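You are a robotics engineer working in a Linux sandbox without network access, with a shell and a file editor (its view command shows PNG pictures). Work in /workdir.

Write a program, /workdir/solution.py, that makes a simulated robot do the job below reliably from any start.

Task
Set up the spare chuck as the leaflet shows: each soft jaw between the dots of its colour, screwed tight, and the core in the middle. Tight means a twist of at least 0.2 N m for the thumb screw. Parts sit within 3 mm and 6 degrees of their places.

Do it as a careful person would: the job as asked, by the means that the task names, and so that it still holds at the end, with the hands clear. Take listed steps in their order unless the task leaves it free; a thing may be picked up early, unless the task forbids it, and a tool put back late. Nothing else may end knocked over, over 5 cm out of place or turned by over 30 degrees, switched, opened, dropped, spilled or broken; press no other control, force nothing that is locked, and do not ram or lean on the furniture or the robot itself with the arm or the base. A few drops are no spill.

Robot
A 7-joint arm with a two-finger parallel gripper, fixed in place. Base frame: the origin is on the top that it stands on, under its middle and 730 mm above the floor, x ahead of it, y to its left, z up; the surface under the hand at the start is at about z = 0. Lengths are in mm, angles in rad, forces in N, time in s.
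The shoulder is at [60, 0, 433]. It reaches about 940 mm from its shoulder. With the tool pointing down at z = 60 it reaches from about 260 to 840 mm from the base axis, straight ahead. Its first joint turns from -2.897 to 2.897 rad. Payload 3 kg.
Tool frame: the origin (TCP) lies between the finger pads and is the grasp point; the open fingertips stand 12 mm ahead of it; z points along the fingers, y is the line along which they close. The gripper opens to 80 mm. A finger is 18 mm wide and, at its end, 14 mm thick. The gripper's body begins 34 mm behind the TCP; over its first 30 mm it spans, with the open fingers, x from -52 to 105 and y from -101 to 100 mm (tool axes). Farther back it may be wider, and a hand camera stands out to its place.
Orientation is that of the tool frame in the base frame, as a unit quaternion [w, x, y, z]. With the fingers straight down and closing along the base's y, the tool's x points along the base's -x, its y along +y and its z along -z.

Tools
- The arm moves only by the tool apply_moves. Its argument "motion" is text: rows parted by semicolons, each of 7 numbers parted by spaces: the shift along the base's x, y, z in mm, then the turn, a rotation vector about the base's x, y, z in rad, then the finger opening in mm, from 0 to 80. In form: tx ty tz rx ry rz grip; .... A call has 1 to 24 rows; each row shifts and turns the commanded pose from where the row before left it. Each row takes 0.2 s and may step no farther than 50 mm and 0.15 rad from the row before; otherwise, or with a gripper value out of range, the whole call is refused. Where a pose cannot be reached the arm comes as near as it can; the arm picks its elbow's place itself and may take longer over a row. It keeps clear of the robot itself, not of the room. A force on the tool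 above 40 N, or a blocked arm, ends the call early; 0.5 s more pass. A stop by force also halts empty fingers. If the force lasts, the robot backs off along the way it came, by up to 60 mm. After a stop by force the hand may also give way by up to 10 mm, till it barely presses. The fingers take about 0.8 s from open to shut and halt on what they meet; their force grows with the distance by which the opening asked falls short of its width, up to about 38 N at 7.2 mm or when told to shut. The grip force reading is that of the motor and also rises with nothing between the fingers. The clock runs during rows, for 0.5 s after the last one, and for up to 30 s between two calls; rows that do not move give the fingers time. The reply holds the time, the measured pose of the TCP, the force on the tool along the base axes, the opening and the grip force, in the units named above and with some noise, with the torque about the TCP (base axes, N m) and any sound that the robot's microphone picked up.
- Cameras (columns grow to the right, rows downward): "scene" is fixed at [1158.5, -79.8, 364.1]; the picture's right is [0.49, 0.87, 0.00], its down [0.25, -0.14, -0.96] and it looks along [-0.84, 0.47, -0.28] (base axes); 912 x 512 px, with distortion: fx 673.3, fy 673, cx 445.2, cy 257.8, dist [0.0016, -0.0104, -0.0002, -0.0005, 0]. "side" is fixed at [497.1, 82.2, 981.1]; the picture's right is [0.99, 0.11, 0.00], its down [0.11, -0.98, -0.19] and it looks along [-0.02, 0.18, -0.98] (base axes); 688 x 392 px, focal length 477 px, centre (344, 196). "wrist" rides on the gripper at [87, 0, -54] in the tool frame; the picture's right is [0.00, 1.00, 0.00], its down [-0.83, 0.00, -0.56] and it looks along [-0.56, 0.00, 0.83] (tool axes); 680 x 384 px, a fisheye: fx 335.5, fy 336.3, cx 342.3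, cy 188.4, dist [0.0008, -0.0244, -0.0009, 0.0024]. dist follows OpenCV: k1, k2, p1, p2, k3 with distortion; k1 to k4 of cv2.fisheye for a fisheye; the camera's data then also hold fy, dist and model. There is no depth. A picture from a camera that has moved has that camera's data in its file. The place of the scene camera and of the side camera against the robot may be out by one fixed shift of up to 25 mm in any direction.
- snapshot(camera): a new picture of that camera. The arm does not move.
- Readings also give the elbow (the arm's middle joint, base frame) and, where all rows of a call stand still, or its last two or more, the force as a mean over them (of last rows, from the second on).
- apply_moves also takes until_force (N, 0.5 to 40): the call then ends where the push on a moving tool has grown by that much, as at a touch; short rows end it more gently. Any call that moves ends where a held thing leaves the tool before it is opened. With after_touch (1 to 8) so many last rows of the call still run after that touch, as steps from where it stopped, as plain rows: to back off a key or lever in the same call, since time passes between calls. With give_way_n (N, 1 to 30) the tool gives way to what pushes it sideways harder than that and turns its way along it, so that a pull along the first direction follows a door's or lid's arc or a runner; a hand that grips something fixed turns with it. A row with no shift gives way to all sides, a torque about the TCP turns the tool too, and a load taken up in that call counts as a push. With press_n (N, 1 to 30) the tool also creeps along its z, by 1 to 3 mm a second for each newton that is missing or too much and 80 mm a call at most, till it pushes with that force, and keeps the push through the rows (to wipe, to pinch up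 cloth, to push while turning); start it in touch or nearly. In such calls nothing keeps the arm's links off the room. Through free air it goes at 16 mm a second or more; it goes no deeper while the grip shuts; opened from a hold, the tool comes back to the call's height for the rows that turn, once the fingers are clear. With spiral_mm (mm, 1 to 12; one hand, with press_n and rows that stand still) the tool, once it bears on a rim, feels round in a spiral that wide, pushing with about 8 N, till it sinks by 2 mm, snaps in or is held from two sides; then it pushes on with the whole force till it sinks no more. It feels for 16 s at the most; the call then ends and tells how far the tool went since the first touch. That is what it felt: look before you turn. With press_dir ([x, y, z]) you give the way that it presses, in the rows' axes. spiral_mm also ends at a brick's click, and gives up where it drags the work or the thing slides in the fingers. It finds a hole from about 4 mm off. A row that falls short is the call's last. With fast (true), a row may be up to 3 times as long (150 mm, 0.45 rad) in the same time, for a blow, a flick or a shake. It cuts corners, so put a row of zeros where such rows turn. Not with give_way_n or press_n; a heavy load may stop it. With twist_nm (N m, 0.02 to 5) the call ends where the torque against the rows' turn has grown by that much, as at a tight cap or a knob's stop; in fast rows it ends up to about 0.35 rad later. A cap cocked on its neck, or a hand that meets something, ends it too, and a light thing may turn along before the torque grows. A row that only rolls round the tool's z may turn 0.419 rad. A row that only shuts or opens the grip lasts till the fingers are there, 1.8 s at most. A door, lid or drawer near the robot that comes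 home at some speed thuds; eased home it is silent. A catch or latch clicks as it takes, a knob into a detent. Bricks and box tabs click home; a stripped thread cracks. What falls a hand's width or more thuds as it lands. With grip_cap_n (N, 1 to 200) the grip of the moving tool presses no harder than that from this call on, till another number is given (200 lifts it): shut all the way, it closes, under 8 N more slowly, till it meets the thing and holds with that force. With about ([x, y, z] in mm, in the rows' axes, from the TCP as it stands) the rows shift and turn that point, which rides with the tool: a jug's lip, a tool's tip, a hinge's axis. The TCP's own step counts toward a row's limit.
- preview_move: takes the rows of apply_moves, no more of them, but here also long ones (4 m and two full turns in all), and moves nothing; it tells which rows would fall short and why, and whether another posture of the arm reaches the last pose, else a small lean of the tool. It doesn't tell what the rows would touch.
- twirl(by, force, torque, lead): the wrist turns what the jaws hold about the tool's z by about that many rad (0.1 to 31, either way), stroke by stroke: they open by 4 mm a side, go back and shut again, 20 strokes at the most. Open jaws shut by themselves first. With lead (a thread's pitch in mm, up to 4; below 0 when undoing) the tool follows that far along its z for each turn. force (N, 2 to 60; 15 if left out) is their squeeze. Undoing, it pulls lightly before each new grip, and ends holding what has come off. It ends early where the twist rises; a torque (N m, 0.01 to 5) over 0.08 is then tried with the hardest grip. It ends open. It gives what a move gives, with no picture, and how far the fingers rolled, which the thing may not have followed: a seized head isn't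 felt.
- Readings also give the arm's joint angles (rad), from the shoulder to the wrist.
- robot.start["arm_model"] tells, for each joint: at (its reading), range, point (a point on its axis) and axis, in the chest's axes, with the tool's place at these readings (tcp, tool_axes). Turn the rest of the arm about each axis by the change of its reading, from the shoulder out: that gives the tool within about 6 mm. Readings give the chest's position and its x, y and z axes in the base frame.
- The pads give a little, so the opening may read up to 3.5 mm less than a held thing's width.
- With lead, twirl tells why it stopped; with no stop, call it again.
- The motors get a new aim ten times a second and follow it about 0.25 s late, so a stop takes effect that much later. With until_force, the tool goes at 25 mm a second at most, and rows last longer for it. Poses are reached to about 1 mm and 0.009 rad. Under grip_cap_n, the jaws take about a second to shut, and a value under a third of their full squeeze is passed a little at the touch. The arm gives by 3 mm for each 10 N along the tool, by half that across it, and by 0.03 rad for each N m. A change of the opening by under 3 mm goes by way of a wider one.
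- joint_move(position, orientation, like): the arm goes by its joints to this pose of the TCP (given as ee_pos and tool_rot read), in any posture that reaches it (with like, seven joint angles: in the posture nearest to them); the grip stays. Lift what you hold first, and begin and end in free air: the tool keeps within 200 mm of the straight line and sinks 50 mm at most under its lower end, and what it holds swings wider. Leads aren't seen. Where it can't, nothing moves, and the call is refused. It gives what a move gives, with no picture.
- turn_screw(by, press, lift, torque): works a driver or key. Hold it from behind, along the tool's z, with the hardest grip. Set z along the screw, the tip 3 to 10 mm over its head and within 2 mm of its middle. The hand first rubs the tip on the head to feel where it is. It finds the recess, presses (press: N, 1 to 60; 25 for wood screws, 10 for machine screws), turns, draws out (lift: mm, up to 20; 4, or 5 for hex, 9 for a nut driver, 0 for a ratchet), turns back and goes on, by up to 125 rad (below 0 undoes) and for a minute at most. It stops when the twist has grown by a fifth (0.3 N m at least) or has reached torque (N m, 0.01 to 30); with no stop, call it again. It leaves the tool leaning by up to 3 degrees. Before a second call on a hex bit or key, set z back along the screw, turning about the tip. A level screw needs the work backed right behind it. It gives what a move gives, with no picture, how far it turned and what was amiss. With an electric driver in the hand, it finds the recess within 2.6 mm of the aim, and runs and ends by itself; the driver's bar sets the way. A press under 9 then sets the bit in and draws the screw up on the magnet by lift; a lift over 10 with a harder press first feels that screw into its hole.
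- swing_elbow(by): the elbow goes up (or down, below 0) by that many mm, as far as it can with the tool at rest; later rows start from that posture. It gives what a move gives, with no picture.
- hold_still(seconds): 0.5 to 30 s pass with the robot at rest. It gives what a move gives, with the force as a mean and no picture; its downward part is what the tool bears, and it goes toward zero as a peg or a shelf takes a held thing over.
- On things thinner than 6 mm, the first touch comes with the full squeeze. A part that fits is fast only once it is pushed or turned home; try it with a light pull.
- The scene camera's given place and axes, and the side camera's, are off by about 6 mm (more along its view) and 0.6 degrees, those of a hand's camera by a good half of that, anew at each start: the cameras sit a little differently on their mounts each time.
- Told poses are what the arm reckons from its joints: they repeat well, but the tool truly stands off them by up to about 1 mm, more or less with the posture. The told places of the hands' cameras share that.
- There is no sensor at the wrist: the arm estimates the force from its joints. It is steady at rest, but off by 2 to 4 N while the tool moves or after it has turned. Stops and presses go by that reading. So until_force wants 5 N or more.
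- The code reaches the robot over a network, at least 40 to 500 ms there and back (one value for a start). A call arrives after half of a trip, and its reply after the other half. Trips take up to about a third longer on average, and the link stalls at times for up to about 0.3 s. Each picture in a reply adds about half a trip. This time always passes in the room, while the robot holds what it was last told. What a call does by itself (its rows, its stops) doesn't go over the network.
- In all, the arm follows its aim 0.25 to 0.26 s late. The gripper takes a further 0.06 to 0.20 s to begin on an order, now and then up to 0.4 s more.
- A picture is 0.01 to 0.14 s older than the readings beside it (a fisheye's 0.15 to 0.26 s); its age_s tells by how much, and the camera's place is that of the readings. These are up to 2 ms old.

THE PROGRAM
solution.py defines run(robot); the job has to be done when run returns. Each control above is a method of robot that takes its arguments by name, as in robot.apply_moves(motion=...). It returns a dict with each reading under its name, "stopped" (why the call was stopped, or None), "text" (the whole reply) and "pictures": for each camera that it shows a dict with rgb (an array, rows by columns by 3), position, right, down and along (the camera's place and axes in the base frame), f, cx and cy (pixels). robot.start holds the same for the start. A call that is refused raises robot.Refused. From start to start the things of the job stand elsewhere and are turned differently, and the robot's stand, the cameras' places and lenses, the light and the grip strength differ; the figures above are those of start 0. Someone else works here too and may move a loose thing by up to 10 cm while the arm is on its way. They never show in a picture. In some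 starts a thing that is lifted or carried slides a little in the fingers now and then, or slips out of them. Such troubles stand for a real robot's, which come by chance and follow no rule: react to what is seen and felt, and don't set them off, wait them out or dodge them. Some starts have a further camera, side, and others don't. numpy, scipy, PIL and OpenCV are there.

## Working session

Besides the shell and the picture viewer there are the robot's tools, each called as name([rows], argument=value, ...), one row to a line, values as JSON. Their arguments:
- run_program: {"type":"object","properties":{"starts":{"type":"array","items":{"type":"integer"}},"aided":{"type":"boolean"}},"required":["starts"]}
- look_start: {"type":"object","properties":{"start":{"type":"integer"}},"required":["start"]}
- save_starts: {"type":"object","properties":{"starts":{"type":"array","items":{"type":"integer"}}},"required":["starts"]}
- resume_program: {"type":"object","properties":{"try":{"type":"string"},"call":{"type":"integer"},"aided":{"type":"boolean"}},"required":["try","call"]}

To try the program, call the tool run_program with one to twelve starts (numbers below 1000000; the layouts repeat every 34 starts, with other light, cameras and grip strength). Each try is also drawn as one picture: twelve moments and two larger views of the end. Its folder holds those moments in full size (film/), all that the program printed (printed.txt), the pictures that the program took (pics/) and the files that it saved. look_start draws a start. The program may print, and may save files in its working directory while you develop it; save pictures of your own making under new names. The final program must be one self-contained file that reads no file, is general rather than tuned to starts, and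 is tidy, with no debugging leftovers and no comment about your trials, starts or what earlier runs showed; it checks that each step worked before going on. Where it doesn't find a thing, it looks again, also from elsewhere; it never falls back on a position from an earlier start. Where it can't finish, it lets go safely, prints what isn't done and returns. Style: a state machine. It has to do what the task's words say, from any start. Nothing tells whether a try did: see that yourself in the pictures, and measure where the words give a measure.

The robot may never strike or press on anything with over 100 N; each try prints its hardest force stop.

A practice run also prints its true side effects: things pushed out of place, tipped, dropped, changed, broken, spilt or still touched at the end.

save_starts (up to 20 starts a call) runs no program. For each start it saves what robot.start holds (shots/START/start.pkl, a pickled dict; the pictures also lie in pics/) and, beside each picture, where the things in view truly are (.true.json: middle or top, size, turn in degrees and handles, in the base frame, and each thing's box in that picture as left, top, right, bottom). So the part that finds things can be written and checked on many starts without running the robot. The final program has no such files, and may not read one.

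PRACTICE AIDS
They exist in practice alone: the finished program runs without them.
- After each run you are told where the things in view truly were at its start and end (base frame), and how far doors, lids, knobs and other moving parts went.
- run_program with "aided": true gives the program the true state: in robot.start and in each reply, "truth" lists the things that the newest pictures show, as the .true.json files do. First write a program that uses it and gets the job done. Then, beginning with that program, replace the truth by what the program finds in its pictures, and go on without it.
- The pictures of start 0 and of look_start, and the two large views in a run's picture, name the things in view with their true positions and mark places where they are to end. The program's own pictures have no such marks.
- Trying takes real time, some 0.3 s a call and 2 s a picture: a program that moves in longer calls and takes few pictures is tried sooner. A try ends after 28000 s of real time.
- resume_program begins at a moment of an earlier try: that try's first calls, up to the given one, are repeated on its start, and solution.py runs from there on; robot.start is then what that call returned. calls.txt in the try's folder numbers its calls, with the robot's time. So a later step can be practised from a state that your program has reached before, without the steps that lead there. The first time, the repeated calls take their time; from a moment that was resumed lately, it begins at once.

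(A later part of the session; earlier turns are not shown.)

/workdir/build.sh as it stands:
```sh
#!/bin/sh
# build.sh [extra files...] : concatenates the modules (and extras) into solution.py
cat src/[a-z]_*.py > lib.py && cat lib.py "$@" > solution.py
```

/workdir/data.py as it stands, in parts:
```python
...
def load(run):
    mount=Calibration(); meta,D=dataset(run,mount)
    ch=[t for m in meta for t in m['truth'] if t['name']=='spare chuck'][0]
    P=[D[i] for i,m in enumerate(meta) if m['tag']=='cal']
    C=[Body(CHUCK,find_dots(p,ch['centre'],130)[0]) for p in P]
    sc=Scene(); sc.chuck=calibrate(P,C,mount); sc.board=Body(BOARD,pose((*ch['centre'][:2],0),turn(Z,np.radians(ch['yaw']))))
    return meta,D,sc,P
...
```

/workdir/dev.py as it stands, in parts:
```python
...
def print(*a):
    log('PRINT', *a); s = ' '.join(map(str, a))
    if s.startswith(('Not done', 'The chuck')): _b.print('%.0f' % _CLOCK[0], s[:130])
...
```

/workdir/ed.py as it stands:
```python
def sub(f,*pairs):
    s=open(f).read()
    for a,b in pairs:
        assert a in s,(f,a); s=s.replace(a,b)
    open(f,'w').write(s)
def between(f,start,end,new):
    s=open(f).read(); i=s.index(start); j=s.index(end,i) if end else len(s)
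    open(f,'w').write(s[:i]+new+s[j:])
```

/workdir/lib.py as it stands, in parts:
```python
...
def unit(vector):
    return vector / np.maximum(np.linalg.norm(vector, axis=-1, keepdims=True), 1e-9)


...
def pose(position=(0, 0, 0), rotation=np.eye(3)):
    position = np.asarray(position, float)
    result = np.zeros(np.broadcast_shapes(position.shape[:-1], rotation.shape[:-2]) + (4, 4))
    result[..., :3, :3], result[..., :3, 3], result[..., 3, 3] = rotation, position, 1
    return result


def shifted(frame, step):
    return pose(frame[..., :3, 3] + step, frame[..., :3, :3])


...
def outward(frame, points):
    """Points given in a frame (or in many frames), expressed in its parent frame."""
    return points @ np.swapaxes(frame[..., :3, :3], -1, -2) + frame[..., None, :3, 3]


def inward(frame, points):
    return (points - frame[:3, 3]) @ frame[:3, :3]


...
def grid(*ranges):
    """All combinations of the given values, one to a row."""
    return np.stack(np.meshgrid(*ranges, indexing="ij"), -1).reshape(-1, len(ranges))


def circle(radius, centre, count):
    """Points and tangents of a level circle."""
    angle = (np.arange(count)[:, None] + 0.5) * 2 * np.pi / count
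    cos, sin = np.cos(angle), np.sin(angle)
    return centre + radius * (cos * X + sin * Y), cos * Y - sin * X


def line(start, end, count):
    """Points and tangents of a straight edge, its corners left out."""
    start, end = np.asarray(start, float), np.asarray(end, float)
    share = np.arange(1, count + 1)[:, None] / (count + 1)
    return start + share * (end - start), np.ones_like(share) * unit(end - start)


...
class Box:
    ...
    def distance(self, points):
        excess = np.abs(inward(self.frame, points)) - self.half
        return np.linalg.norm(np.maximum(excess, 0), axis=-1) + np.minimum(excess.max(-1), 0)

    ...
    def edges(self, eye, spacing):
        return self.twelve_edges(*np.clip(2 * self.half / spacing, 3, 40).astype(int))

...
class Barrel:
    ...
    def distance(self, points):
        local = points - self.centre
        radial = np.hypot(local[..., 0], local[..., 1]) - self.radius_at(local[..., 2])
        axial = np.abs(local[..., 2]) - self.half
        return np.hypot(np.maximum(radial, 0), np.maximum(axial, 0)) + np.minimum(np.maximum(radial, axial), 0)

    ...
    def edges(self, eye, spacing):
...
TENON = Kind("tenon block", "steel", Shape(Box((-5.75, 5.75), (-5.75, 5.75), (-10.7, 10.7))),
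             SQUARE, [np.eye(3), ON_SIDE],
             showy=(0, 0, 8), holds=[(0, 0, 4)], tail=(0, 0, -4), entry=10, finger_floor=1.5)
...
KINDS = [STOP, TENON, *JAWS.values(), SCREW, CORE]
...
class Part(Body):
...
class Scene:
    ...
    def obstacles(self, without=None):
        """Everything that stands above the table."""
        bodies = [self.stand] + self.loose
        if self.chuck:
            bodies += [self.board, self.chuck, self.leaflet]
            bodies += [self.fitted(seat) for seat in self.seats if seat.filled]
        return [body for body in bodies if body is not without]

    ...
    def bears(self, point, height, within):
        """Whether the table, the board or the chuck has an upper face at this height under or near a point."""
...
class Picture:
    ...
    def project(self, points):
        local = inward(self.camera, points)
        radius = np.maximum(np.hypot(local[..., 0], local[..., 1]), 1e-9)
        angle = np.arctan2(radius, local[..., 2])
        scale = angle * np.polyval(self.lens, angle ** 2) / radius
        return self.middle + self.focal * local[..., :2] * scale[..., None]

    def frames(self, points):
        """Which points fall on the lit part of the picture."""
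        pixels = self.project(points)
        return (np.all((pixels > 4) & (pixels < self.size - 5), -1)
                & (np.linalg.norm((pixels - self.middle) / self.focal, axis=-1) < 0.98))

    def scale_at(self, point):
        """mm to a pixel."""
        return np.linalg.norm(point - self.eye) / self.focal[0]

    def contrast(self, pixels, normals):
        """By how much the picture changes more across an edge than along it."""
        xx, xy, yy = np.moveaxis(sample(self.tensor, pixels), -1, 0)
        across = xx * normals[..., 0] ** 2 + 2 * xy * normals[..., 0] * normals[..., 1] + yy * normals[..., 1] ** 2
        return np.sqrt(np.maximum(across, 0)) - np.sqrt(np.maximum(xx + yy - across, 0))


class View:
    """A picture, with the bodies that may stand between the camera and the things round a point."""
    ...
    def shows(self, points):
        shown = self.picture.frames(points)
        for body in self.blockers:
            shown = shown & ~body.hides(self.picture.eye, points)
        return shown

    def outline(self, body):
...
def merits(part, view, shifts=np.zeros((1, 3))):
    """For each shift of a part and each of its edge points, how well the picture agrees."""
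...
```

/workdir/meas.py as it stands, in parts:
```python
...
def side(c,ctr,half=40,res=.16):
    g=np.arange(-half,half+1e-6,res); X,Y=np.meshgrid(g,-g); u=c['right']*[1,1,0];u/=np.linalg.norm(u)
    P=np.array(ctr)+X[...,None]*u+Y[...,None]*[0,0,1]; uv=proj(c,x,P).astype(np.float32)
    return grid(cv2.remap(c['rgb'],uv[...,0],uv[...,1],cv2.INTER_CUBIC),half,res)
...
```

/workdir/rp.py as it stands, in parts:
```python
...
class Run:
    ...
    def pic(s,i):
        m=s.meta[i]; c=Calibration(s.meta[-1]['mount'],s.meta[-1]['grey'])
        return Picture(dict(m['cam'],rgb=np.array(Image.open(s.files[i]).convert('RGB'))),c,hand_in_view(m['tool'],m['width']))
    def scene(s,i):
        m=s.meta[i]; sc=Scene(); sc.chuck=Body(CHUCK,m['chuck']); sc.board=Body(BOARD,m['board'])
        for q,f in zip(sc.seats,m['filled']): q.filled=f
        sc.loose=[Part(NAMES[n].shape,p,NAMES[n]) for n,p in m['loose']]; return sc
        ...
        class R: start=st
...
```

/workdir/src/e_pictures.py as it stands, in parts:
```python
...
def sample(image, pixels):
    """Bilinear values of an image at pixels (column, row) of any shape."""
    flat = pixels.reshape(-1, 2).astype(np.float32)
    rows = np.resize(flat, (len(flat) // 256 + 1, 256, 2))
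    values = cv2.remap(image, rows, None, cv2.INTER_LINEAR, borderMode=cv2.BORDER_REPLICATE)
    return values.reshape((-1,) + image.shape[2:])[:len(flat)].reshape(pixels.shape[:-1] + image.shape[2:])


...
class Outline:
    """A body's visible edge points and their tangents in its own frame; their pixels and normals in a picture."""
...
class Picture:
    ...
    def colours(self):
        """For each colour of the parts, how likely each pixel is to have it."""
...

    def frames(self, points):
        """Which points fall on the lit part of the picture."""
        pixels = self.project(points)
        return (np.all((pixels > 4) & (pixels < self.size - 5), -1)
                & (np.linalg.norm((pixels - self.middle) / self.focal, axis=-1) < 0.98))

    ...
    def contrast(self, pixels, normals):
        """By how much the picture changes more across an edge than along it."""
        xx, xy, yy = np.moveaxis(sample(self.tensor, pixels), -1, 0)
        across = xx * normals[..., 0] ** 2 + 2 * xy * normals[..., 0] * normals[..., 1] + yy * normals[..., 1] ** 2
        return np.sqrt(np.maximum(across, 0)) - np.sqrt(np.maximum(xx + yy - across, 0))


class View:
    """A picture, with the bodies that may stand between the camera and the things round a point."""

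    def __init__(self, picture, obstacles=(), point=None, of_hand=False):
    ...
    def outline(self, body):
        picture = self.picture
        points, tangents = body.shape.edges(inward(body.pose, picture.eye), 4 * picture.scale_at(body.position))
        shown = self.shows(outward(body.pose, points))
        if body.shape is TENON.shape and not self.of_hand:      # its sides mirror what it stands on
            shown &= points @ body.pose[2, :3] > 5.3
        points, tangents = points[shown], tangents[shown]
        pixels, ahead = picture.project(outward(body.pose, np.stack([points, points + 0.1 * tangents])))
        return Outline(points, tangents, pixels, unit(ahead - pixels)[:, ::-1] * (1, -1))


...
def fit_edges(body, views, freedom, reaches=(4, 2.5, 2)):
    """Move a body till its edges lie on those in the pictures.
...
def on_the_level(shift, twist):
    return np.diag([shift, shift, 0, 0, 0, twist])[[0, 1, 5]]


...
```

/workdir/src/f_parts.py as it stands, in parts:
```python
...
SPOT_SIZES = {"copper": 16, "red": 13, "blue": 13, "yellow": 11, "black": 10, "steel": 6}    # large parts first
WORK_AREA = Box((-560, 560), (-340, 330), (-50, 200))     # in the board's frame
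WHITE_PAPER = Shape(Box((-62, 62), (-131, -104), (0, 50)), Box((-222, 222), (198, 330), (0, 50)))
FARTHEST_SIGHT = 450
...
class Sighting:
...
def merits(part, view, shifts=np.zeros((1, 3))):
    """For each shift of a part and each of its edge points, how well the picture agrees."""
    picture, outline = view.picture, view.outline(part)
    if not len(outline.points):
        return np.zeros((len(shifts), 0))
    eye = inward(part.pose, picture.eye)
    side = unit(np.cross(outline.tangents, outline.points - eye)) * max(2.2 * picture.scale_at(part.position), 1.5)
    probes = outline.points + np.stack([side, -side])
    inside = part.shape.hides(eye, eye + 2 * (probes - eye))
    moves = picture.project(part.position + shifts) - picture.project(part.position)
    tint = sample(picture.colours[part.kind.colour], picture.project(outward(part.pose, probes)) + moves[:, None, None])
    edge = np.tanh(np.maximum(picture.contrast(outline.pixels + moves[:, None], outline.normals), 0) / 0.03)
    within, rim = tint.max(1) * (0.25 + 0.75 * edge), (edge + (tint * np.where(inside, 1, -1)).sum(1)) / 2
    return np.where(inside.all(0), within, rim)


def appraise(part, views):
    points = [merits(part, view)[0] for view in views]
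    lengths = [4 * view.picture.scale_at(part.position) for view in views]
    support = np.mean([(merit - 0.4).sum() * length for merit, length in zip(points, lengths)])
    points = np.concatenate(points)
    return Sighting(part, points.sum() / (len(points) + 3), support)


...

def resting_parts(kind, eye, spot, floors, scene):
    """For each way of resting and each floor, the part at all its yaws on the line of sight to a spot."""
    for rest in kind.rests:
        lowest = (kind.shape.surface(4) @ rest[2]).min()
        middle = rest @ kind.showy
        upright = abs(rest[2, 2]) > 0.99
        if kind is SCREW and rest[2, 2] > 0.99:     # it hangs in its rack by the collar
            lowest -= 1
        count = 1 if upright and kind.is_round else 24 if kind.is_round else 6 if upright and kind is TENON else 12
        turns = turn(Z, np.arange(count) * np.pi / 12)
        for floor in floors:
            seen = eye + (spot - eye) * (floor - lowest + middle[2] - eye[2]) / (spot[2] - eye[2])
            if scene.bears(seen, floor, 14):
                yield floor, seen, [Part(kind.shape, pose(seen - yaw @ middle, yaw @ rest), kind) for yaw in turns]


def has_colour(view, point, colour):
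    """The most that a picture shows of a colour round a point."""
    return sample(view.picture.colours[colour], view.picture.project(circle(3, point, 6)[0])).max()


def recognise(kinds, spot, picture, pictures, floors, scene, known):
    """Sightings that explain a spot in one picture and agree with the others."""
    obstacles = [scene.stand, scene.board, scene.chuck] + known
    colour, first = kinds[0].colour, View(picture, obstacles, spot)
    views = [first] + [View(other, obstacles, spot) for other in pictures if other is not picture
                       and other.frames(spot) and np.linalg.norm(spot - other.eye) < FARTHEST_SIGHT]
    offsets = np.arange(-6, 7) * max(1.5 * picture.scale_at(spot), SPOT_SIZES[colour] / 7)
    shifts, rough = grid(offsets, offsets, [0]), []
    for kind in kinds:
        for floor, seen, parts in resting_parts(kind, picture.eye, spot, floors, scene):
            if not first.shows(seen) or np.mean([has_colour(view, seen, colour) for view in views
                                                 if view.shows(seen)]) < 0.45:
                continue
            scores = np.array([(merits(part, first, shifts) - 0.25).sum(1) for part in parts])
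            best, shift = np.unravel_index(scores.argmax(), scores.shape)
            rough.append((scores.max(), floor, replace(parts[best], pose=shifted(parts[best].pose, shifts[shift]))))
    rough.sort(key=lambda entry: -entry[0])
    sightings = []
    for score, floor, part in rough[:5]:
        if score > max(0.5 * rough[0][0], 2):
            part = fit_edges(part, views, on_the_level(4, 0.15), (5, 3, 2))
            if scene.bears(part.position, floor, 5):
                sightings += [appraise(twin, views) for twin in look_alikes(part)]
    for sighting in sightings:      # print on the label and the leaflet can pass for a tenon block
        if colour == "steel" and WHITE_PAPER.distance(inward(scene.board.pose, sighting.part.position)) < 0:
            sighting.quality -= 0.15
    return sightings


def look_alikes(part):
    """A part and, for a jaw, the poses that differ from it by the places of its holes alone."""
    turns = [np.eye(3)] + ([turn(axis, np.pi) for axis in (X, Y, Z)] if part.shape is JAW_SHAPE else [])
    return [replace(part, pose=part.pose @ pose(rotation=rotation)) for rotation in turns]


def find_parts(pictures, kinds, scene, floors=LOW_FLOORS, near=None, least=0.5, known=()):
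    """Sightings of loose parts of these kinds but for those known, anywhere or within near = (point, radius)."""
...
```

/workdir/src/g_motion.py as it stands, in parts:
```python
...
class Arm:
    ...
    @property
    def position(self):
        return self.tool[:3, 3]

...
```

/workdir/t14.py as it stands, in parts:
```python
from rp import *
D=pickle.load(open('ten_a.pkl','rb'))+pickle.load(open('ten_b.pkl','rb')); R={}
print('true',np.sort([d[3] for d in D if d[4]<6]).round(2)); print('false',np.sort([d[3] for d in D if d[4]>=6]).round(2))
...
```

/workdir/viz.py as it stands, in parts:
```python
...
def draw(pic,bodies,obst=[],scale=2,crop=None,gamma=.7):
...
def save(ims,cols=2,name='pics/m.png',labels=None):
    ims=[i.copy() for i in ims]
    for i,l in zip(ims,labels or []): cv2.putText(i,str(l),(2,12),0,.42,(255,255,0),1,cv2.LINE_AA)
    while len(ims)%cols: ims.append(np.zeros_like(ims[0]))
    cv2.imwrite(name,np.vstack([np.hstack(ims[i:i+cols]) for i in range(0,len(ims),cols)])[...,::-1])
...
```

```bash
cd /workdir; export OMP_NUM_THREADS=1 OPENBLAS_NUM_THREADS=1; ./build.sh; cat > t15.py <<'E'
from rp import *
D=pickle.load(open('ten_a.pkl','rb'))+pickle.load(open('ten_b.pkl','rb')); R={}
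rows=[]
def feats(part,view):
    o=view.outline(part); full=len(View(view.picture,[]).outline(part).points)
    n0=np.sum(part.shape.edges(inward(part.pose,view.picture.eye),4*view.picture.scale_at(part.position))[0]@part.pose[2,:3]>5.3)
    if len(o.points)<4: return [0,0,0,0,0]
    m=merits(part,view)[0]
    top=(o.points@part.pose[2,:3]); top=top>top.max()-0.3
    e=np.tanh(np.maximum(view.picture.contrast(o.pixels,o.normals),0)/0.03)
    # sides
    key=[(tuple(np.round(t)),round(float(np.cross(t,p)@part.pose[2,:3]))) for p,t in zip(o.points[top],o.tangents[top])]
    sides={}
    for k,v in zip(key,e[top]): sides.setdefault(k,[]).append(v)
    sv=sorted(np.mean(v) for v in sides.values())
    return [len(o.points)/max(n0,1),m.sum()/(len(m)+3),sv[0],sv[min(1,len(sv)-1)],e.mean()]
for run,i,p,q,d in D:
    r=R.setdefault(run,Run(run)); part=Part(TENON.shape,p,TENON); sc=r.scene(i); sc.loose=[]
    f=np.array([feats(part,View(r.pic(k),sc.obstacles(),part.position)) for k in (i,i+1)])
    a=r.meta[i]['cam']; pt=np.array(a['position'])+190*np.array(a['along'])
    rows.append([d<6,q,np.linalg.norm(pt-part.position),*f.min(0),p[2,3],abs(p[2,2])])
rows=np.array(rows); np.save('rows.npy',rows)
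print('cols: true q off vis minq worstside 2ndworst edge z up')
T=rows[rows[:,0]==1]; F=rows[rows[:,0]==0]; print(len(T),len(F))
print(T[np.argsort(T[:,4])][:30])
F2=F[F[:,3]>0.6]; print(len(F2)); print(F2[np.argsort(-F2[:,4])][:25])
E
timeout 500 python t15.py
```

```text
cols: true q off vis minq worstside 2ndworst edge z up
130 406
[[  1.     0.71 156.36   0.     0.     0.     0.     0.    10.7    1.  ]
 [  1.     0.64 181.06   0.     0.     0.     0.     0.    18.7    1.  ]
 [  1.     0.65 136.93   0.     0.     0.     0.     0.    18.7    1.  ]
 [  1.     0.64 135.8    0.     0.     0.     0.     0.    18.7    1.  ]
 [  1.     0.68 160.04   0.     0.     0.     0.     0.    18.7    1.  ]
 [  1.     0.68 177.3    0.     0.     0.     0.     0.    18.7    1.  ]
 [  1.     0.7  184.67   0.     0.     0.     0.     0.    18.7    1.  ]
 [  1.     0.81 213.26   0.     0.     0.     0.     0.    13.75   0.  ]
 [  1.     0.6    2.94   1.     0.47   0.32   0.75   0.69  18.7    1.  ]
 [  1.     0.56   2.78   1.     0.51   0.03   0.13   0.6   13.75   0.  ]
 [  1.     0.72 226.88   0.53   0.53   0.99   0.99   0.66  18.7    1.  ]
 [  1.     0.81 142.03   0.44   0.54   0.31   0.99   0.74  13.75   0.  ]
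 [  1.     0.69  62.46   0.55   0.56   0.99   1.     0.73  18.7    1.  ]
 [  1.     0.7  132.05   0.55   0.56   1.     1.     0.72  18.7    1.  ]
 [  1.     0.74 101.12   1.     0.63   1.     1.     0.79  18.7    1.  ]
 [  1.     0.72 131.79   1.     0.64   0.99   1.     0.73  18.7    1.  ]
 [  1.     0.73 116.     1.     0.65   0.99   0.99   0.86  18.7    1.  ]
 [  1.     0.68   1.9    1.     0.65   0.13   0.19   0.68  13.75   0.  ]
 [  1.     0.75 154.12   1.     0.66   1.     1.     0.78  18.7    1.  ]
 [  1.     0.75 166.26   0.77   0.67   1.     1.     0.87  18.7    1.  ]
 [  1.     0.76 143.33   1.     0.67   0.61   0.82   0.85  18.7    1.  ]
 [  1.     0.75  71.87   1.     0.69   1.     1.     0.87  18.7    1.  ]
 [  1.     0.75 172.06   1.     0.69   1.     1.     0.8   18.7    1.  ]
 [  1.     0.77 143.03   1.     0.69   0.99   1.     0.81  18.7    1.  ]
 [  1.     0.76 144.53   1.     0.69   1.     1.     0.81  18.7    1.  ]
 [  1.     0.76 176.     1.     0.69   0.95   0.95   0.81  10.7    1.  ]
 [  1.     0.83  88.57   1.     0.69   0.99   1.     0.84  18.7    1.  ]
 [  1.     0.82  88.7    1.     0.69   1.     1.     0.86  18.7    1.  ]
 [  1.     0.77 177.92   1.     0.69   1.     1.     0.83  18.7    1.  ]
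 [  1.     0.77   0.56   1.     0.7    0.63   0.63   0.73  18.7    1.  ]]
51
[[  0.     0.65  19.23   1.     0.61   0.01   0.09   0.65  58.7    1.  ]
 [  0.     0.64  43.23   1.     0.59   0.06   0.47   0.63  53.75   0.  ]
 [  0.     0.47 118.01   1.     0.58   0.17   0.5    0.66  13.75   0.  ]
 [  0.     0.48   6.52   1.     0.57   0.58   0.73   0.82  13.75   0.  ]
 [  0.     0.62   2.29   1.     0.56   0.07   0.13   0.56  58.7    1.  ]
 [  0.     0.58  53.21   1.     0.51   0.01   0.07   0.64  58.7    1.  ]
 [  0.     0.67 114.74   0.72   0.5    0.     0.06   0.51  58.7    1.  ]
 [  0.     0.53  50.4    1.     0.45   0.     0.09   0.52  58.7    1.  ]
 [  0.     0.5   28.22   0.71   0.43   0.08   0.22   0.47  53.75   0.  ]
 [  0.     0.45  39.42   1.     0.43   0.05   0.09   0.48  67.75   0.  ]
 [  0.     0.48  30.5    1.     0.42   0.     0.05   0.56  67.75   0.  ]
 [  0.     0.47  60.45   1.     0.41   0.09   0.14   0.5   67.75   0.  ]
 [  0.     0.48  11.37   1.     0.4    0.     0.06   0.42  53.75   0.  ]
 [  0.     0.49   5.55   0.79   0.39   0.02   0.1    0.38  53.75   0.  ]
 [  0.     0.51  36.42   1.     0.38   0.07   0.09   0.42  72.7    1.  ]
 [  0.     0.49  79.93   0.88   0.37   0.     0.18   0.4   53.75   0.  ]
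 [  0.     0.54  14.56   1.     0.36   0.02   0.15   0.42  58.7    1.  ]
 [  0.     0.58 125.81   1.     0.36   0.     0.02   0.28  53.75   0.  ]
 [  0.     0.45  70.08   0.73   0.35   0.     0.01   0.5   53.75   0.  ]
 [  0.     0.51  62.03   0.96   0.35   0.01   0.14   0.47  58.7    1.  ]
 [  0.     0.45 106.74   1.     0.34   0.     0.     0.43  53.75   0.  ]
 [  0.     0.6  121.66   0.89   0.33   0.     0.02   0.24  53.75   0.  ]
 [  0.     0.46   5.59   0.65   0.33   0.     0.01   0.34  53.75   0.  ]
 [  0.     0.5   78.93   0.71   0.31   0.     0.09   0.4   53.75   0.  ]
 [  0.     0.52 106.82   0.79   0.26   0.04   0.11   0.31  67.75   0.  ]]
```

```bash
cd /workdir; export OMP_NUM_THREADS=1 OPENBLAS_NUM_THREADS=1; cat > t16.py <<'E'
from rp import *
D=pickle.load(open('ten_a.pkl','rb'))+pickle.load(open('ten_b.pkl','rb')); R={}
rows=np.load('rows.npy'); ims=[];labels=[]
T=rows[(rows[:,0]==1)&(rows[:,3]>.9)]; print(np.sort(T[:,5]).round(2))
F=rows[(rows[:,0]==0)&(rows[:,3]>.3)]; print(np.sort(F[:,5])[-12:].round(2))
for (run,i,p,q,d),row in zip(D,rows):
    if row[3]>.9 and (row[0] and row[5]<.62 or not row[0] and row[5]>.15):
        r=R.setdefault(run,Run(run)); part=Part(TENON.shape,p,TENON)
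        for k in (i,i+1):
            pic=r.pic(k); ims.append(draw(pic,[part],scale=3,crop=(pic.project(part.position),36))); labels.append(f'{run[9:]}:{i} d{d:.1f} w{row[5]:.2f}' if k==i else str(p[:3,3].round().astype(int)))
print(len(ims)); save(ims[:36],6,labels=labels)
E
timeout 500 python t16.py
```

```text
[0.03 0.13 0.32 0.61 0.63 0.76 0.88 0.94 0.95 0.97 0.98 0.98 0.98 0.98 0.98 0.98 0.98 0.99 0.99 0.99 0.99 0.99 0.99 0.99 0.99 0.99 0.99 0.99 0.99 0.99 0.99 0.99 0.99 0.99 0.99 0.99 0.99 0.99 0.99
 0.99 0.99 0.99 0.99 0.99 0.99 0.99 0.99 0.99 0.99 0.99 0.99 0.99 0.99 0.99 0.99 0.99 0.99 0.99 1.   1.   1.   1.   1.   1.   1.   1.   1.   1.   1.   1.   1.   1.   1.   1.   1.   1.   1.   1.
 1.   1.   1.   1.   1.   1.   1.   1.   1.   1.   1.   1.   1.   1.   1.   1.   1.   1.   1.   1.   1.   1.   1.   1.   1.   1.   1.   1.   1.   1.   1.   1.   1.   1.   1.   1.   1.   1.  ]
[0.1  0.1  0.11 0.12 0.14 0.14 0.16 0.17 0.17 0.23 0.31 0.58]
12
```

View /workdir/pics/m.png

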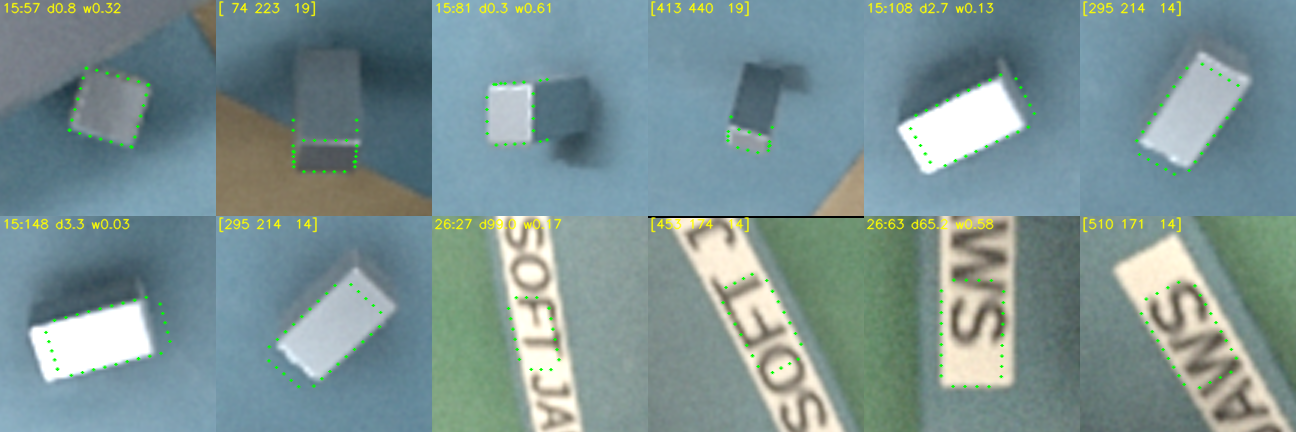

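```bash
cd /workdir; export OMP_NUM_THREADS=1 OPENBLAS_NUM_THREADS=1; cat > t17.py <<'E'
from rp import *
D=pickle.load(open('ten_a.pkl','rb'))+pickle.load(open('ten_b.pkl','rb')); R={}
def sides(part,view):
    corners=outward(part.pose,grid(*[(-1,1)]*3)*part.shape.solids[0].half); top=corners[np.argsort(corners[:,2])[4:]]
    top=top[np.argsort(np.arctan2(*(top-part.position)[:,:2].T))]
    out=[]
    for k in range(4):
        p,t=line(top[k-1],top[k],6); px,ah=view.picture.project(np.stack([p,p+.1*t])); n=unit(ah-px)[:,::-1]*(1,-1)
        out.append(np.tanh(np.maximum(view.picture.contrast(px,n),0)/0.03).mean() if view.shows(p).all() else np.nan)
    return out
rows=[]
for run,i,p,q,d in D:
    r=R.setdefault(run,Run(run)); part=Part(TENON.shape,p,TENON); sc=r.scene(i); sc.loose=[]
    s=np.array([sides(part,View(r.pic(k),sc.obstacles(),part.position)) for k in (i,i+1)])
    full=~np.isnan(s).any(1); w=s[full].min(1)
    rows.append([d<6,q,full.sum(),w.min() if len(w) else 0,w.mean() if len(w) else 0,p[2,3],min(np.linalg.norm(r.pic(k).eye-part.position) for k in (i,i+1))])
rows=np.array(rows)
for n in (1,2):
  for t in (1,0):
    A=rows[(rows[:,0]==t)&(rows[:,2]==n)]; sc=np.sort((A[:,1]+A[:,4])/2); print(n,t,len(A),(sc[:12] if t else sc[-14:]).round(2))
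print((rows[:,2]==0).sum(),rows[(rows[:,2]==0)][:,0].sum())
A=rows[(rows[:,0]==0)&(rows[:,1]+rows[:,4]>1)]; print(A)
r=Run('015_start4'); ims=[]
for i in range(36,64):
    p=r.pic(i); c=np.array([454,245,60.])
    if p.frames(c) and np.linalg.norm(p.eye-c)<270: ims.append(draw(p,[],scale=3,crop=(p.project(c),36)))
save(ims[:12],6)
E
timeout 500 python t17.py
```

```text
1 1 14 [0.77 0.78 0.8  0.81 0.82 0.83 0.84 0.84 0.84 0.85 0.87 0.87]
1 0 242 [0.71 0.71 0.71 0.74 0.74 0.75 0.75 0.76 0.77 0.77 0.77 0.78 0.79 0.82]
2 1 116 [0.3  0.47 0.6  0.69 0.75 0.76 0.82 0.84 0.84 0.85 0.85 0.86]
2 0 29 [0.33 0.34 0.35 0.35 0.36 0.36 0.36 0.37 0.38 0.38 0.39 0.42 0.42 0.53]
135 0.0
[[  0.     0.7    1.     0.56   0.56  18.7  211.45]
 [  0.     0.64   1.     0.5    0.5   18.7  210.67]
 [  0.     0.56   1.     0.65   0.65  18.7  184.89]
 [  0.     0.68   1.     0.52   0.52  18.7  212.01]
 [  0.     0.69   1.     0.57   0.57  18.7  212.02]
 [  0.     0.66   1.     0.48   0.48  18.7  211.45]
 [  0.     0.53   1.     0.59   0.59  18.7  185.69]
 [  0.     0.68   1.     0.48   0.48  18.7  211.45]
 [  0.     0.63   1.     0.48   0.48  18.7  210.62]
 [  0.     0.69   1.     0.48   0.48  18.7  212.08]
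 [  0.     0.67   1.     0.43   0.43  18.7  211.42]
 [  0.     0.55   1.     0.56   0.56  18.7  185.22]
 [  0.     0.68   1.     0.54   0.54  18.7  212.16]
 [  0.     0.69   1.     0.57   0.57  18.7  211.48]
 [  0.     0.68   1.     0.96   0.96   5.75 325.81]
 [  0.     0.57   1.     0.95   0.95   5.75 312.39]
 [  0.     0.54   1.     0.96   0.96  10.7  302.61]
 [  0.     0.49   1.     0.63   0.63   5.75 305.33]
 [  0.     0.46   1.     0.82   0.82   5.75 300.52]
 [  0.     0.66   1.     0.75   0.75  18.7  243.84]
 [  0.     0.62   1.     0.53   0.53  58.7  179.47]
 [  0.     0.73   1.     0.55   0.55  53.75 198.21]
 [  0.     0.47   1.     0.54   0.54  13.75 248.41]
 [  0.     0.48   1.     0.58   0.58  13.75 251.46]
 [  0.     0.46   1.     0.59   0.59  13.75 250.22]
 [  0.     0.48   1.     0.65   0.65  13.75 250.91]
 [  0.     0.49   1.     0.63   0.63  13.75 249.96]
 [  0.     0.48   1.     0.6    0.6   13.75 250.07]
 [  0.     0.5    1.     0.61   0.61  13.75 250.67]
 [  0.     0.49   1.     0.54   0.54  13.75 250.02]
 [  0.     0.49   1.     0.61   0.61  13.75 251.35]
 [  0.     0.48   1.     0.63   0.63  13.75 249.5 ]
 [  0.     0.5    1.     0.59   0.59  13.75 246.06]
 [  0.     0.47   1.     0.6    0.6   13.75 244.94]
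 [  0.     0.48   1.     0.61   0.61  13.75 250.7 ]
 [  0.     0.45   1.     0.58   0.58  13.75 246.84]
 [  0.     0.47   1.     0.61   0.61  13.75 246.22]
 [  0.     0.49   1.     0.59   0.59  13.75 247.96]
 [  0.     0.48   1.     0.59   0.59  13.75 250.37]
 [  0.     0.49   1.     0.65   0.65  13.75 251.59]
 [  0.     0.48   1.     0.59   0.59  13.75 250.13]
 [  0.     0.47   1.     0.54   0.54  13.75 250.49]
 [  0.     0.47   1.     0.59   0.59  13.75 249.55]
 [  0.     0.46   1.     0.58   0.58  13.75 248.22]
 [  0.     0.51   1.     0.51   0.51  13.75 207.32]
 [  0.     0.48   1.     0.56   0.56  13.75 248.64]
 [  0.     0.51   1.     0.56   0.56  13.75 207.76]
 [  0.     0.48   1.     0.65   0.65  13.75 245.34]
 [  0.     0.49   1.     0.57   0.57  13.75 248.37]
 [  0.     0.46   1.     0.63   0.63  13.75 249.08]
 [  0.     0.48   1.     0.58   0.58  13.75 260.9 ]
 [  0.     0.52   1.     0.63   0.63  13.75 238.25]
 [  0.     0.53   1.     0.48   0.48  18.7  213.69]
 [  0.     0.48   1.     0.57   0.57  18.7  224.42]
 [  0.     0.53   1.     0.54   0.54  13.75 293.86]
 [  0.     0.47   1.     0.83   0.83   5.75 357.6 ]
 [  0.     0.46   1.     0.83   0.83   5.75 371.95]
 [  0.     0.68   1.     0.8    0.8   13.75 327.18]
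 [  0.     0.56   1.     0.5    0.5   13.75 277.26]
 [  0.     0.66   1.     0.88   0.88   5.75 447.47]
 [  0.     0.63   1.     0.94   0.94   5.75 443.03]
 [  0.     0.59   1.     0.95   0.95   5.75 447.66]
 [  0.     0.59   1.     0.98   0.98   5.75 441.7 ]
 [  0.     0.58   1.     0.77   0.77   5.75 449.77]
 [  0.     0.55   1.     0.98   0.98  10.7  407.68]
 [  0.     0.51   1.     0.92   0.92  10.7  411.4 ]
 [  0.     0.5    1.     0.6    0.6    5.75 302.73]
 [  0.     0.49   1.     1.     1.    10.7  401.01]
 [  0.     0.47   1.     1.     1.    10.7  399.  ]
 [  0.     0.65   1.     0.49   0.49  13.75 255.68]
 [  0.     0.48   1.     0.63   0.63  53.75 207.63]
 [  0.     0.48   2.     0.55   0.57  13.75 194.39]
 [  0.     0.49   1.     0.67   0.67  13.75 297.05]
 [  0.     0.49   1.     0.56   0.56  13.75 296.98]
 [  0.     0.46   1.     0.58   0.58  13.75 265.63]
 [  0.     0.53   1.     0.88   0.88   5.75 261.35]]
```

View /workdir/pics/m.png

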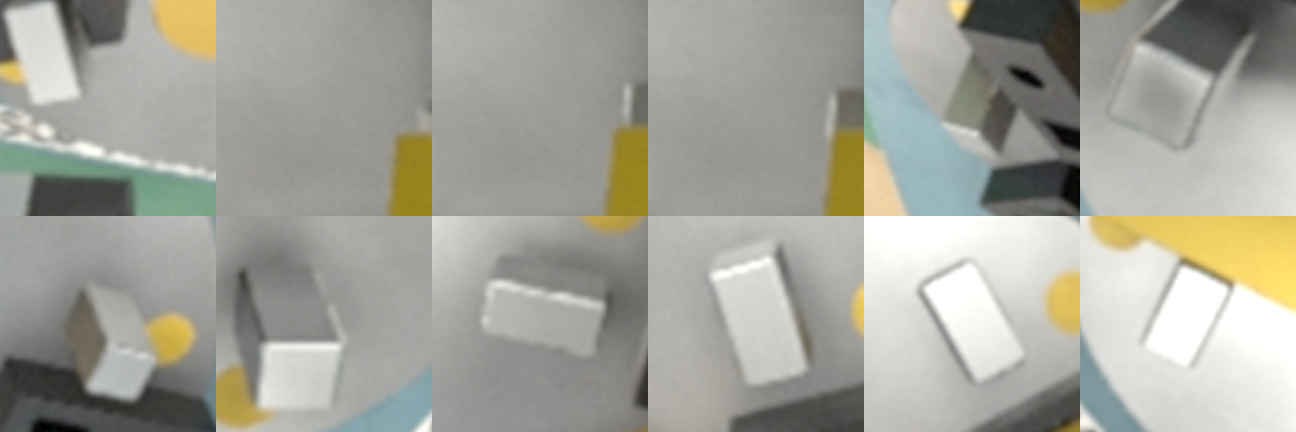

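```bash
cd /workdir; export OMP_NUM_THREADS=1 OPENBLAS_NUM_THREADS=1; python - <<'E'
from ed import *
between('src/f_parts.py','def appraise(part, views):','def resting_parts','''def top_sides(tenon, view):
    """How clearly a picture shows each side of a tenon block's upper face that is in view."""
    corners = outward(tenon.pose, grid(*[(-1, 1)] * 3) * tenon.shape.solids[0].half)
    corners = corners[np.argsort(corners[:, 2])[4:]]
    corners = corners[np.argsort(np.arctan2(*(corners - tenon.position)[:, :2].T))]
    sides = [line(corners[index - 1], corners[index], 6) for index in range(4)]
    return [view.picture.edginess(*view.picture.trace(*side)).mean() for side in sides if view.shows(side[0]).all()]


def appraise(part, views):
    points = [merits(part, view)[0] for view in views]
    lengths = [4 * view.picture.scale_at(part.position) for view in views]
    support = np.mean([(merit - 0.4).sum() * length for merit, length in zip(points, lengths)])
    points = np.concatenate(points)
    quality = points.sum() / (len(points) + 3)
    if part.kind is TENON:      # its colour tells little, so its upper face must be outlined all round
        faintest = [min(sides) for sides in (top_sides(part, view) for view in views) if len(sides) > 1]
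        quality = (quality + np.mean(faintest or 0)) / 2
    return Sighting(part, quality, support)


def spots(picture, colour, scene):
    """Points on the lines of sight to part-sized spots of a colour."""
    def around(image, radius):
        ring = np.round(circle(radius / 2, (0, 0, 0), 8)[0][:, :2]).astype(int)
        return [np.roll(image, step, (0, 1)) for step in ring]

    size, steps = SPOT_SIZES[colour], np.arange(-380, 380, 2.0)
    plane = (grid(steps, steps, [30]) + picture.eye * (1, 1, 0)).reshape(len(steps), len(steps), 3)
    pixels = picture.project(plane)
    likely = cv2.GaussianBlur(sample(picture.colours[colour], pixels) * picture.frames(plane), (0, 0), size / 4)
    if colour == "black":
        likely -= np.mean(around(likely, 22), 0)
    if colour == "steel":       # grey with edges all round it
        edges = np.sqrt(sample(picture.tensor[..., 0] + picture.tensor[..., 2], pixels))
        walls = np.max([around(edges, radius) for radius in range(4, 17)], 0).min(0)
        likely *= cv2.GaussianBlur(np.tanh(np.maximum(walls - edges, 0) / 0.03), (0, 0), 1.2)
    points = plane[(likely > 0.3) & (likely == cv2.dilate(likely, np.ones((size + 1, size + 1))))]
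    keep = WORK_AREA.distance(inward(scene.board.pose, points)) < 0
    keep &= np.linalg.norm(points - picture.eye, axis=1) < FARTHEST_SIGHT
    return points[keep & View(picture, [scene.stand, scene.leaflet]).shows(points)]


''')
between('src/f_parts.py','    shifts, rough = grid(offsets','def look_alikes','''    shifts, rough, sightings = grid(offsets, offsets, [0]), [], []

    def best_shifted(part):
        scores = (merits(part, first, shifts) - 0.25).sum(1)
        return scores.max(), replace(part, pose=shifted(part.pose, shifts[scores.argmax()]))

    for kind in kinds:
        for floor, seen, parts in resting_parts(kind, picture.eye, spot, floors, scene):
            if first.shows(seen) and np.mean([has_colour(view, seen, colour) for view in views if view.shows(seen)]) > 0.45:
                rough.append((*max(map(best_shifted, parts), key=lambda entry: entry[0]), floor))
    rough.sort(key=lambda entry: -entry[0])
    for score, part, floor in rough[:5]:
        if score > max(0.5 * rough[0][0], 2):
            part = best_shifted(fit_edges(part, views, on_the_level(4, 0.15), (5, 3)))[1]
            part = fit_edges(part, views, on_the_level(4, 0.15), (5, 3, 2))
            if scene.bears(part.position, floor, 5):
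                sightings += [appraise(twin, views) for twin in look_alikes(part)]
    for sighting in sightings if colour == "steel" else []:     # print and chance corners can pass for a tenon block
        witnesses = sum(len(top_sides(sighting.part, view)) == 4 for view in views)
        sighting.quality -= 0.3 * (witnesses < min(2, len(pictures)))
        sighting.quality -= 0.15 * (WHITE_PAPER.distance(inward(scene.board.pose, sighting.part.position)) < 0)
    return sightings


''')
sub('src/f_parts.py',('edge = np.tanh(np.maximum(picture.contrast(outline.pixels + moves[:, None], outline.normals), 0) / 0.03)','edge = picture.edginess(outline.pixels + moves[:, None], outline.normals)'))
sub('src/e_pictures.py',('''- np.sqrt(np.maximum(xx + yy - across, 0))
''','''- np.sqrt(np.maximum(xx + yy - across, 0))

    def edginess(self, pixels, normals, plain=0.03):
        """The same from 0 to 1; an edge of the contrast plain gets three quarters."""
        return np.tanh(np.maximum(self.contrast(pixels, normals), 0) / plain)
'''),('''    def frames(self, points):''','''    def trace(self, points, tangents):
        """The pixels of points on edges, and the edges' normals there."""
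        pixels, ahead = self.project(np.stack([points, points + 0.1 * tangents]))
        return pixels, unit(ahead - pixels)[:, ::-1] * (1, -1)

    def frames(self, points):'''),('''        pixels, ahead = picture.project(outward(body.pose, np.stack([points, points + 0.1 * tangents])))
        return Outline(points, tangents, pixels, unit(ahead - pixels)[:, ::-1] * (1, -1))
''','''        return Outline(points, tangents, *picture.trace(outward(body.pose, points), tangents @ body.pose[:3, :3].T))
'''))
E
./build.sh; cat t6.py
cat > t18.py <<'E'
from rp import *
import sys,time
for run in sys.argv[1:]:
    r=Run(run); ids=[i for i,m in enumerate(r.meta) if m['tag']=='survey']; sc=r.scene(ids[-1]); sc.loose=[]
    pics=[r.pic(i) for i in ids]; T={}
    for i in ids:
        for t in r.meta[i]['truth']:
            if t['name']=='tenon block': T[tuple(np.round(t['centre']))]=t
    t0=time.time(); S=find_parts(pics,KINDS,sc,least=.4); dt=time.time()-t0
    out=[]
    for s in sorted(S,key=lambda s:-s.quality):
        if s.part.kind is TENON:
            d=min([np.linalg.norm(s.part.position-t['centre']) for t in T.values()]+[99]); out.append('%.2f(%s)'%(s.quality,'%.1f'%d if d<8 else 'X'))
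    print(run,len(T),sum(len(spots(p,'steel',sc)) for p in pics),'%.0fs'%dt,*out,flush=True)
E
(timeout 550 python t18.py 015_start{0,1,4,9,13,15} > o1.txt &  timeout 550 python t18.py 015_start{16,20,22,26,29,33} > o2.txt; wait); cat o1.txt o2.txt
```

```text
from data import *
import time,sys
from multiprocessing import Pool
def one(run):
    meta,D,sc,P=load(run); out=[]; ims=[]
    idx=[i for i,m in enumerate(meta) if m['tag']=='survey']; pics=[D[i] for i in idx]
    T={(t['name'],*np.round(t['centre'][:2])):t for i in idx for t in things(meta[i])}; T=list(T.values())
    t0=time.time(); F=find_parts(pics,list(KINDS.values()),sc,least=.3); dt=time.time()-t0
    used=set()
    for f in F:
        c=[(np.linalg.norm(f.part.position[:2]-t['centre'][:2]),j) for j,t in enumerate(T) if KINDS[t['name']] is f.part.kind]
        d,j=min(c) if c else (99,0); t=T[j]; tilt=np.degrees(np.arccos(f.part.pose[2,2].clip(-1,1)))
        dy=(yaw(f.part.pose)-t['yaw']+180)%360-180
        if f.part.kind is TENON: dy=(dy+45)%90-45
        if f.part.kind.is_round or t['tilt']>30: dy=0
        ok=d<4 and abs(tilt-t['tilt'])<10 and abs(dy)<8
        if d<12: used.add(j)
        out.append((ok,f.part.kind.name,d,dy,f.quality,f.support,tilt,inward(sc.board.pose,f.part.position)))
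    return run,dt,out,[(t['name'][:5],inward(sc.board.pose,np.array(t['centre'])).round()) for j,t in enumerate(T) if j not in used]
if __name__=='__main__':
    runs=[r for r in RUNS if len(sys.argv)<2 or r.split('start')[1] in sys.argv[1:]]; A=[]
    for run,dt,out,miss in Pool(2).map(one,runs):
        print(run.split('start')[1],'%.0fs'%dt,sum(o[0] for o in out),'MISS' if miss else '',miss or '','; '.join('%.5s d%.0f y%.0f q%.2f s%.0f t%.0f %s'%(*o[1:-1],o[-1].round()) for o in out if not o[0] and (o[4]>.45 or o[2]<12))[:330]); A+=out
    for n in sorted({o[1] for o in A}):
        v=np.array([o[2:6] for o in A if o[0] and o[1]==n]).reshape(-1,4); f=[o[4] for o in A if not o[0] and o[1]==n]
        if len(v): print(n,len(v),'d',v[:,0].mean().round(2),v[:,0].max().round(1),'yaw',v[:,1].std().round(1),'q',np.sort(v[:,2])[:4],np.median(v[:,2]).round(2),'false',len(f),np.sort(f)[::-1][:4])
015_start0 3 122 10s 0.87(0.8) 0.86(0.6) 0.84(0.8)
015_start1 3 141 12s 0.90(1.7) 0.87(2.1) 0.85(2.1)
015_start4 3 117 10s 0.86(1.1) 0.84(1.0)
015_start9 3 143 12s 0.89(2.2) 0.89(1.1) 0.88(1.2)
015_start13 3 106 10s 0.88(0.5) 0.85(0.5) 0.79(0.7)
015_start15 3 110 10s 0.88(0.6) 0.86(1.0)
015_start16 3 117 10s 0.89(0.8) 0.89(0.7) 0.87(0.6)
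015_start20 3 129 10s 0.90(1.9) 0.85(1.0) 0.83(1.4)
015_start22 3 101 10s 0.88(0.6) 0.85(0.5) 0.66(0.8)
015_start26 3 123 11s 0.90(0.8) 0.84(0.7) 0.76(1.7)
015_start29 3 116 11s 0.87(1.0) 0.82(0.4) 0.69(1.1)
015_start33 3 125 10s 0.89(1.1) 0.87(1.0) 0.58(0.9)
```

```bash
cd /workdir; export OMP_NUM_THREADS=1 OPENBLAS_NUM_THREADS=1; (timeout 560 python t13.py ten_c.pkl 0 4 9 26 > o1.txt & timeout 560 python t13.py ten_d.pkl 15 20 29 1 > o2.txt; wait); cat o1.txt o2.txt; python - <<'E'
from rp import *
D=pickle.load(open('ten_c.pkl','rb'))+pickle.load(open('ten_d.pkl','rb'))
print('true',np.sort([d[3] for d in D if d[4]<6]).round(2)[:25],sum(d[4]<6 for d in D),'maxd',np.sort([d[4] for d in D if d[4]<6])[-5:]); print('false',[(d[0][9:],d[1],d[2][:3,3].round(),round(d[3],2)) for d in D if d[4]>=6])
print([(d[1],d[2][:3,3].round(),round(d[3],2)) for d in D if d[0]=='015_start4'])
E
```

```text
0 21 60.46391820907593
4 26 11.864414691925049
9 107 53.36655044555664
26 129 36.72033190727234
15 27 31.113914728164673
20 28 3.602958917617798
29 28 1.101609468460083
1 28 0.0020570755004882812
true [0.46 0.47 0.48 0.51 0.52 0.52 0.53 0.54 0.55 0.55 0.57 0.57 0.59 0.6  0.61 0.61 0.68 0.68 0.75 0.77 0.77 0.82 0.84 0.85 0.85] 132 maxd [1.56 1.58 1.64 1.67 1.7 ]
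false [('0', 153, array([507., 195.,  19.]), np.float64(0.52)), ('9', 30, array([310., 486.,   6.]), np.float64(0.48)), ('9', 30, array([310., 468.,  14.]), np.float64(0.47)), ('9', 40, array([310., 486.,   6.]), np.float64(0.47)), ('9', 50, array([309., 467.,  14.]), np.float64(0.46)), ('9', 50, array([309., 485.,   6.]), np.float64(0.48)), ('9', 55, array([310., 485.,   6.]), np.float64(0.48)), ('9', 60, array([309., 485.,   6.]), np.float64(0.49)), ('9', 60, array([309., 467.,  14.]), np.float64(0.48)), ('9', 65, array([310., 467.,  14.]), np.float64(0.47)), ('9', 65, array([310., 485.,   6.]), np.float64(0.47)), ('9', 75, array([309., 467.,  14.]), np.float64(0.46)), ('9', 75, array([310., 485.,   6.]), np.float64(0.46)), ('9', 95, array([310., 485.,   6.]), np.float64(0.48)), ('9', 95, array([309., 467.,  14.]), np.float64(0.45)), ('9', 105, array([310., 468.,  14.]), np.float64(0.47)), ('9', 105, array([311., 485.,   6.]), np.float64(0.45)), ('9', 115, array([309., 466.,  14.]), np.float64(0.46)), ('9', 115, array([309., 485.,   6.]), np.float64(0.45)), ('9', 130, array([541., 285.,  59.]), np.float64(0.46)), ('9', 140, array([310., 485.,   6.]), np.float64(0.47)), ('9', 150, array([309., 468.,  14.]), np.float64(0.47)), ('9', 160, array([310., 486.,   6.]), np.float64(0.48)), ('9', 160, array([309., 468.,  14.]), np.float64(0.47)), ('26', 63, array([510., 171.,  14.]), np.float64(0.45))]
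[(25, array([423., 389.,  19.]), np.float64(0.89)), (56, array([453., 244.,  54.]), np.float64(0.46)), (62, array([453., 244.,  54.]), np.float64(0.61)), (75, array([453., 245.,  54.]), np.float64(0.68)), (84, array([453., 244.,  54.]), np.float64(0.77))]
```

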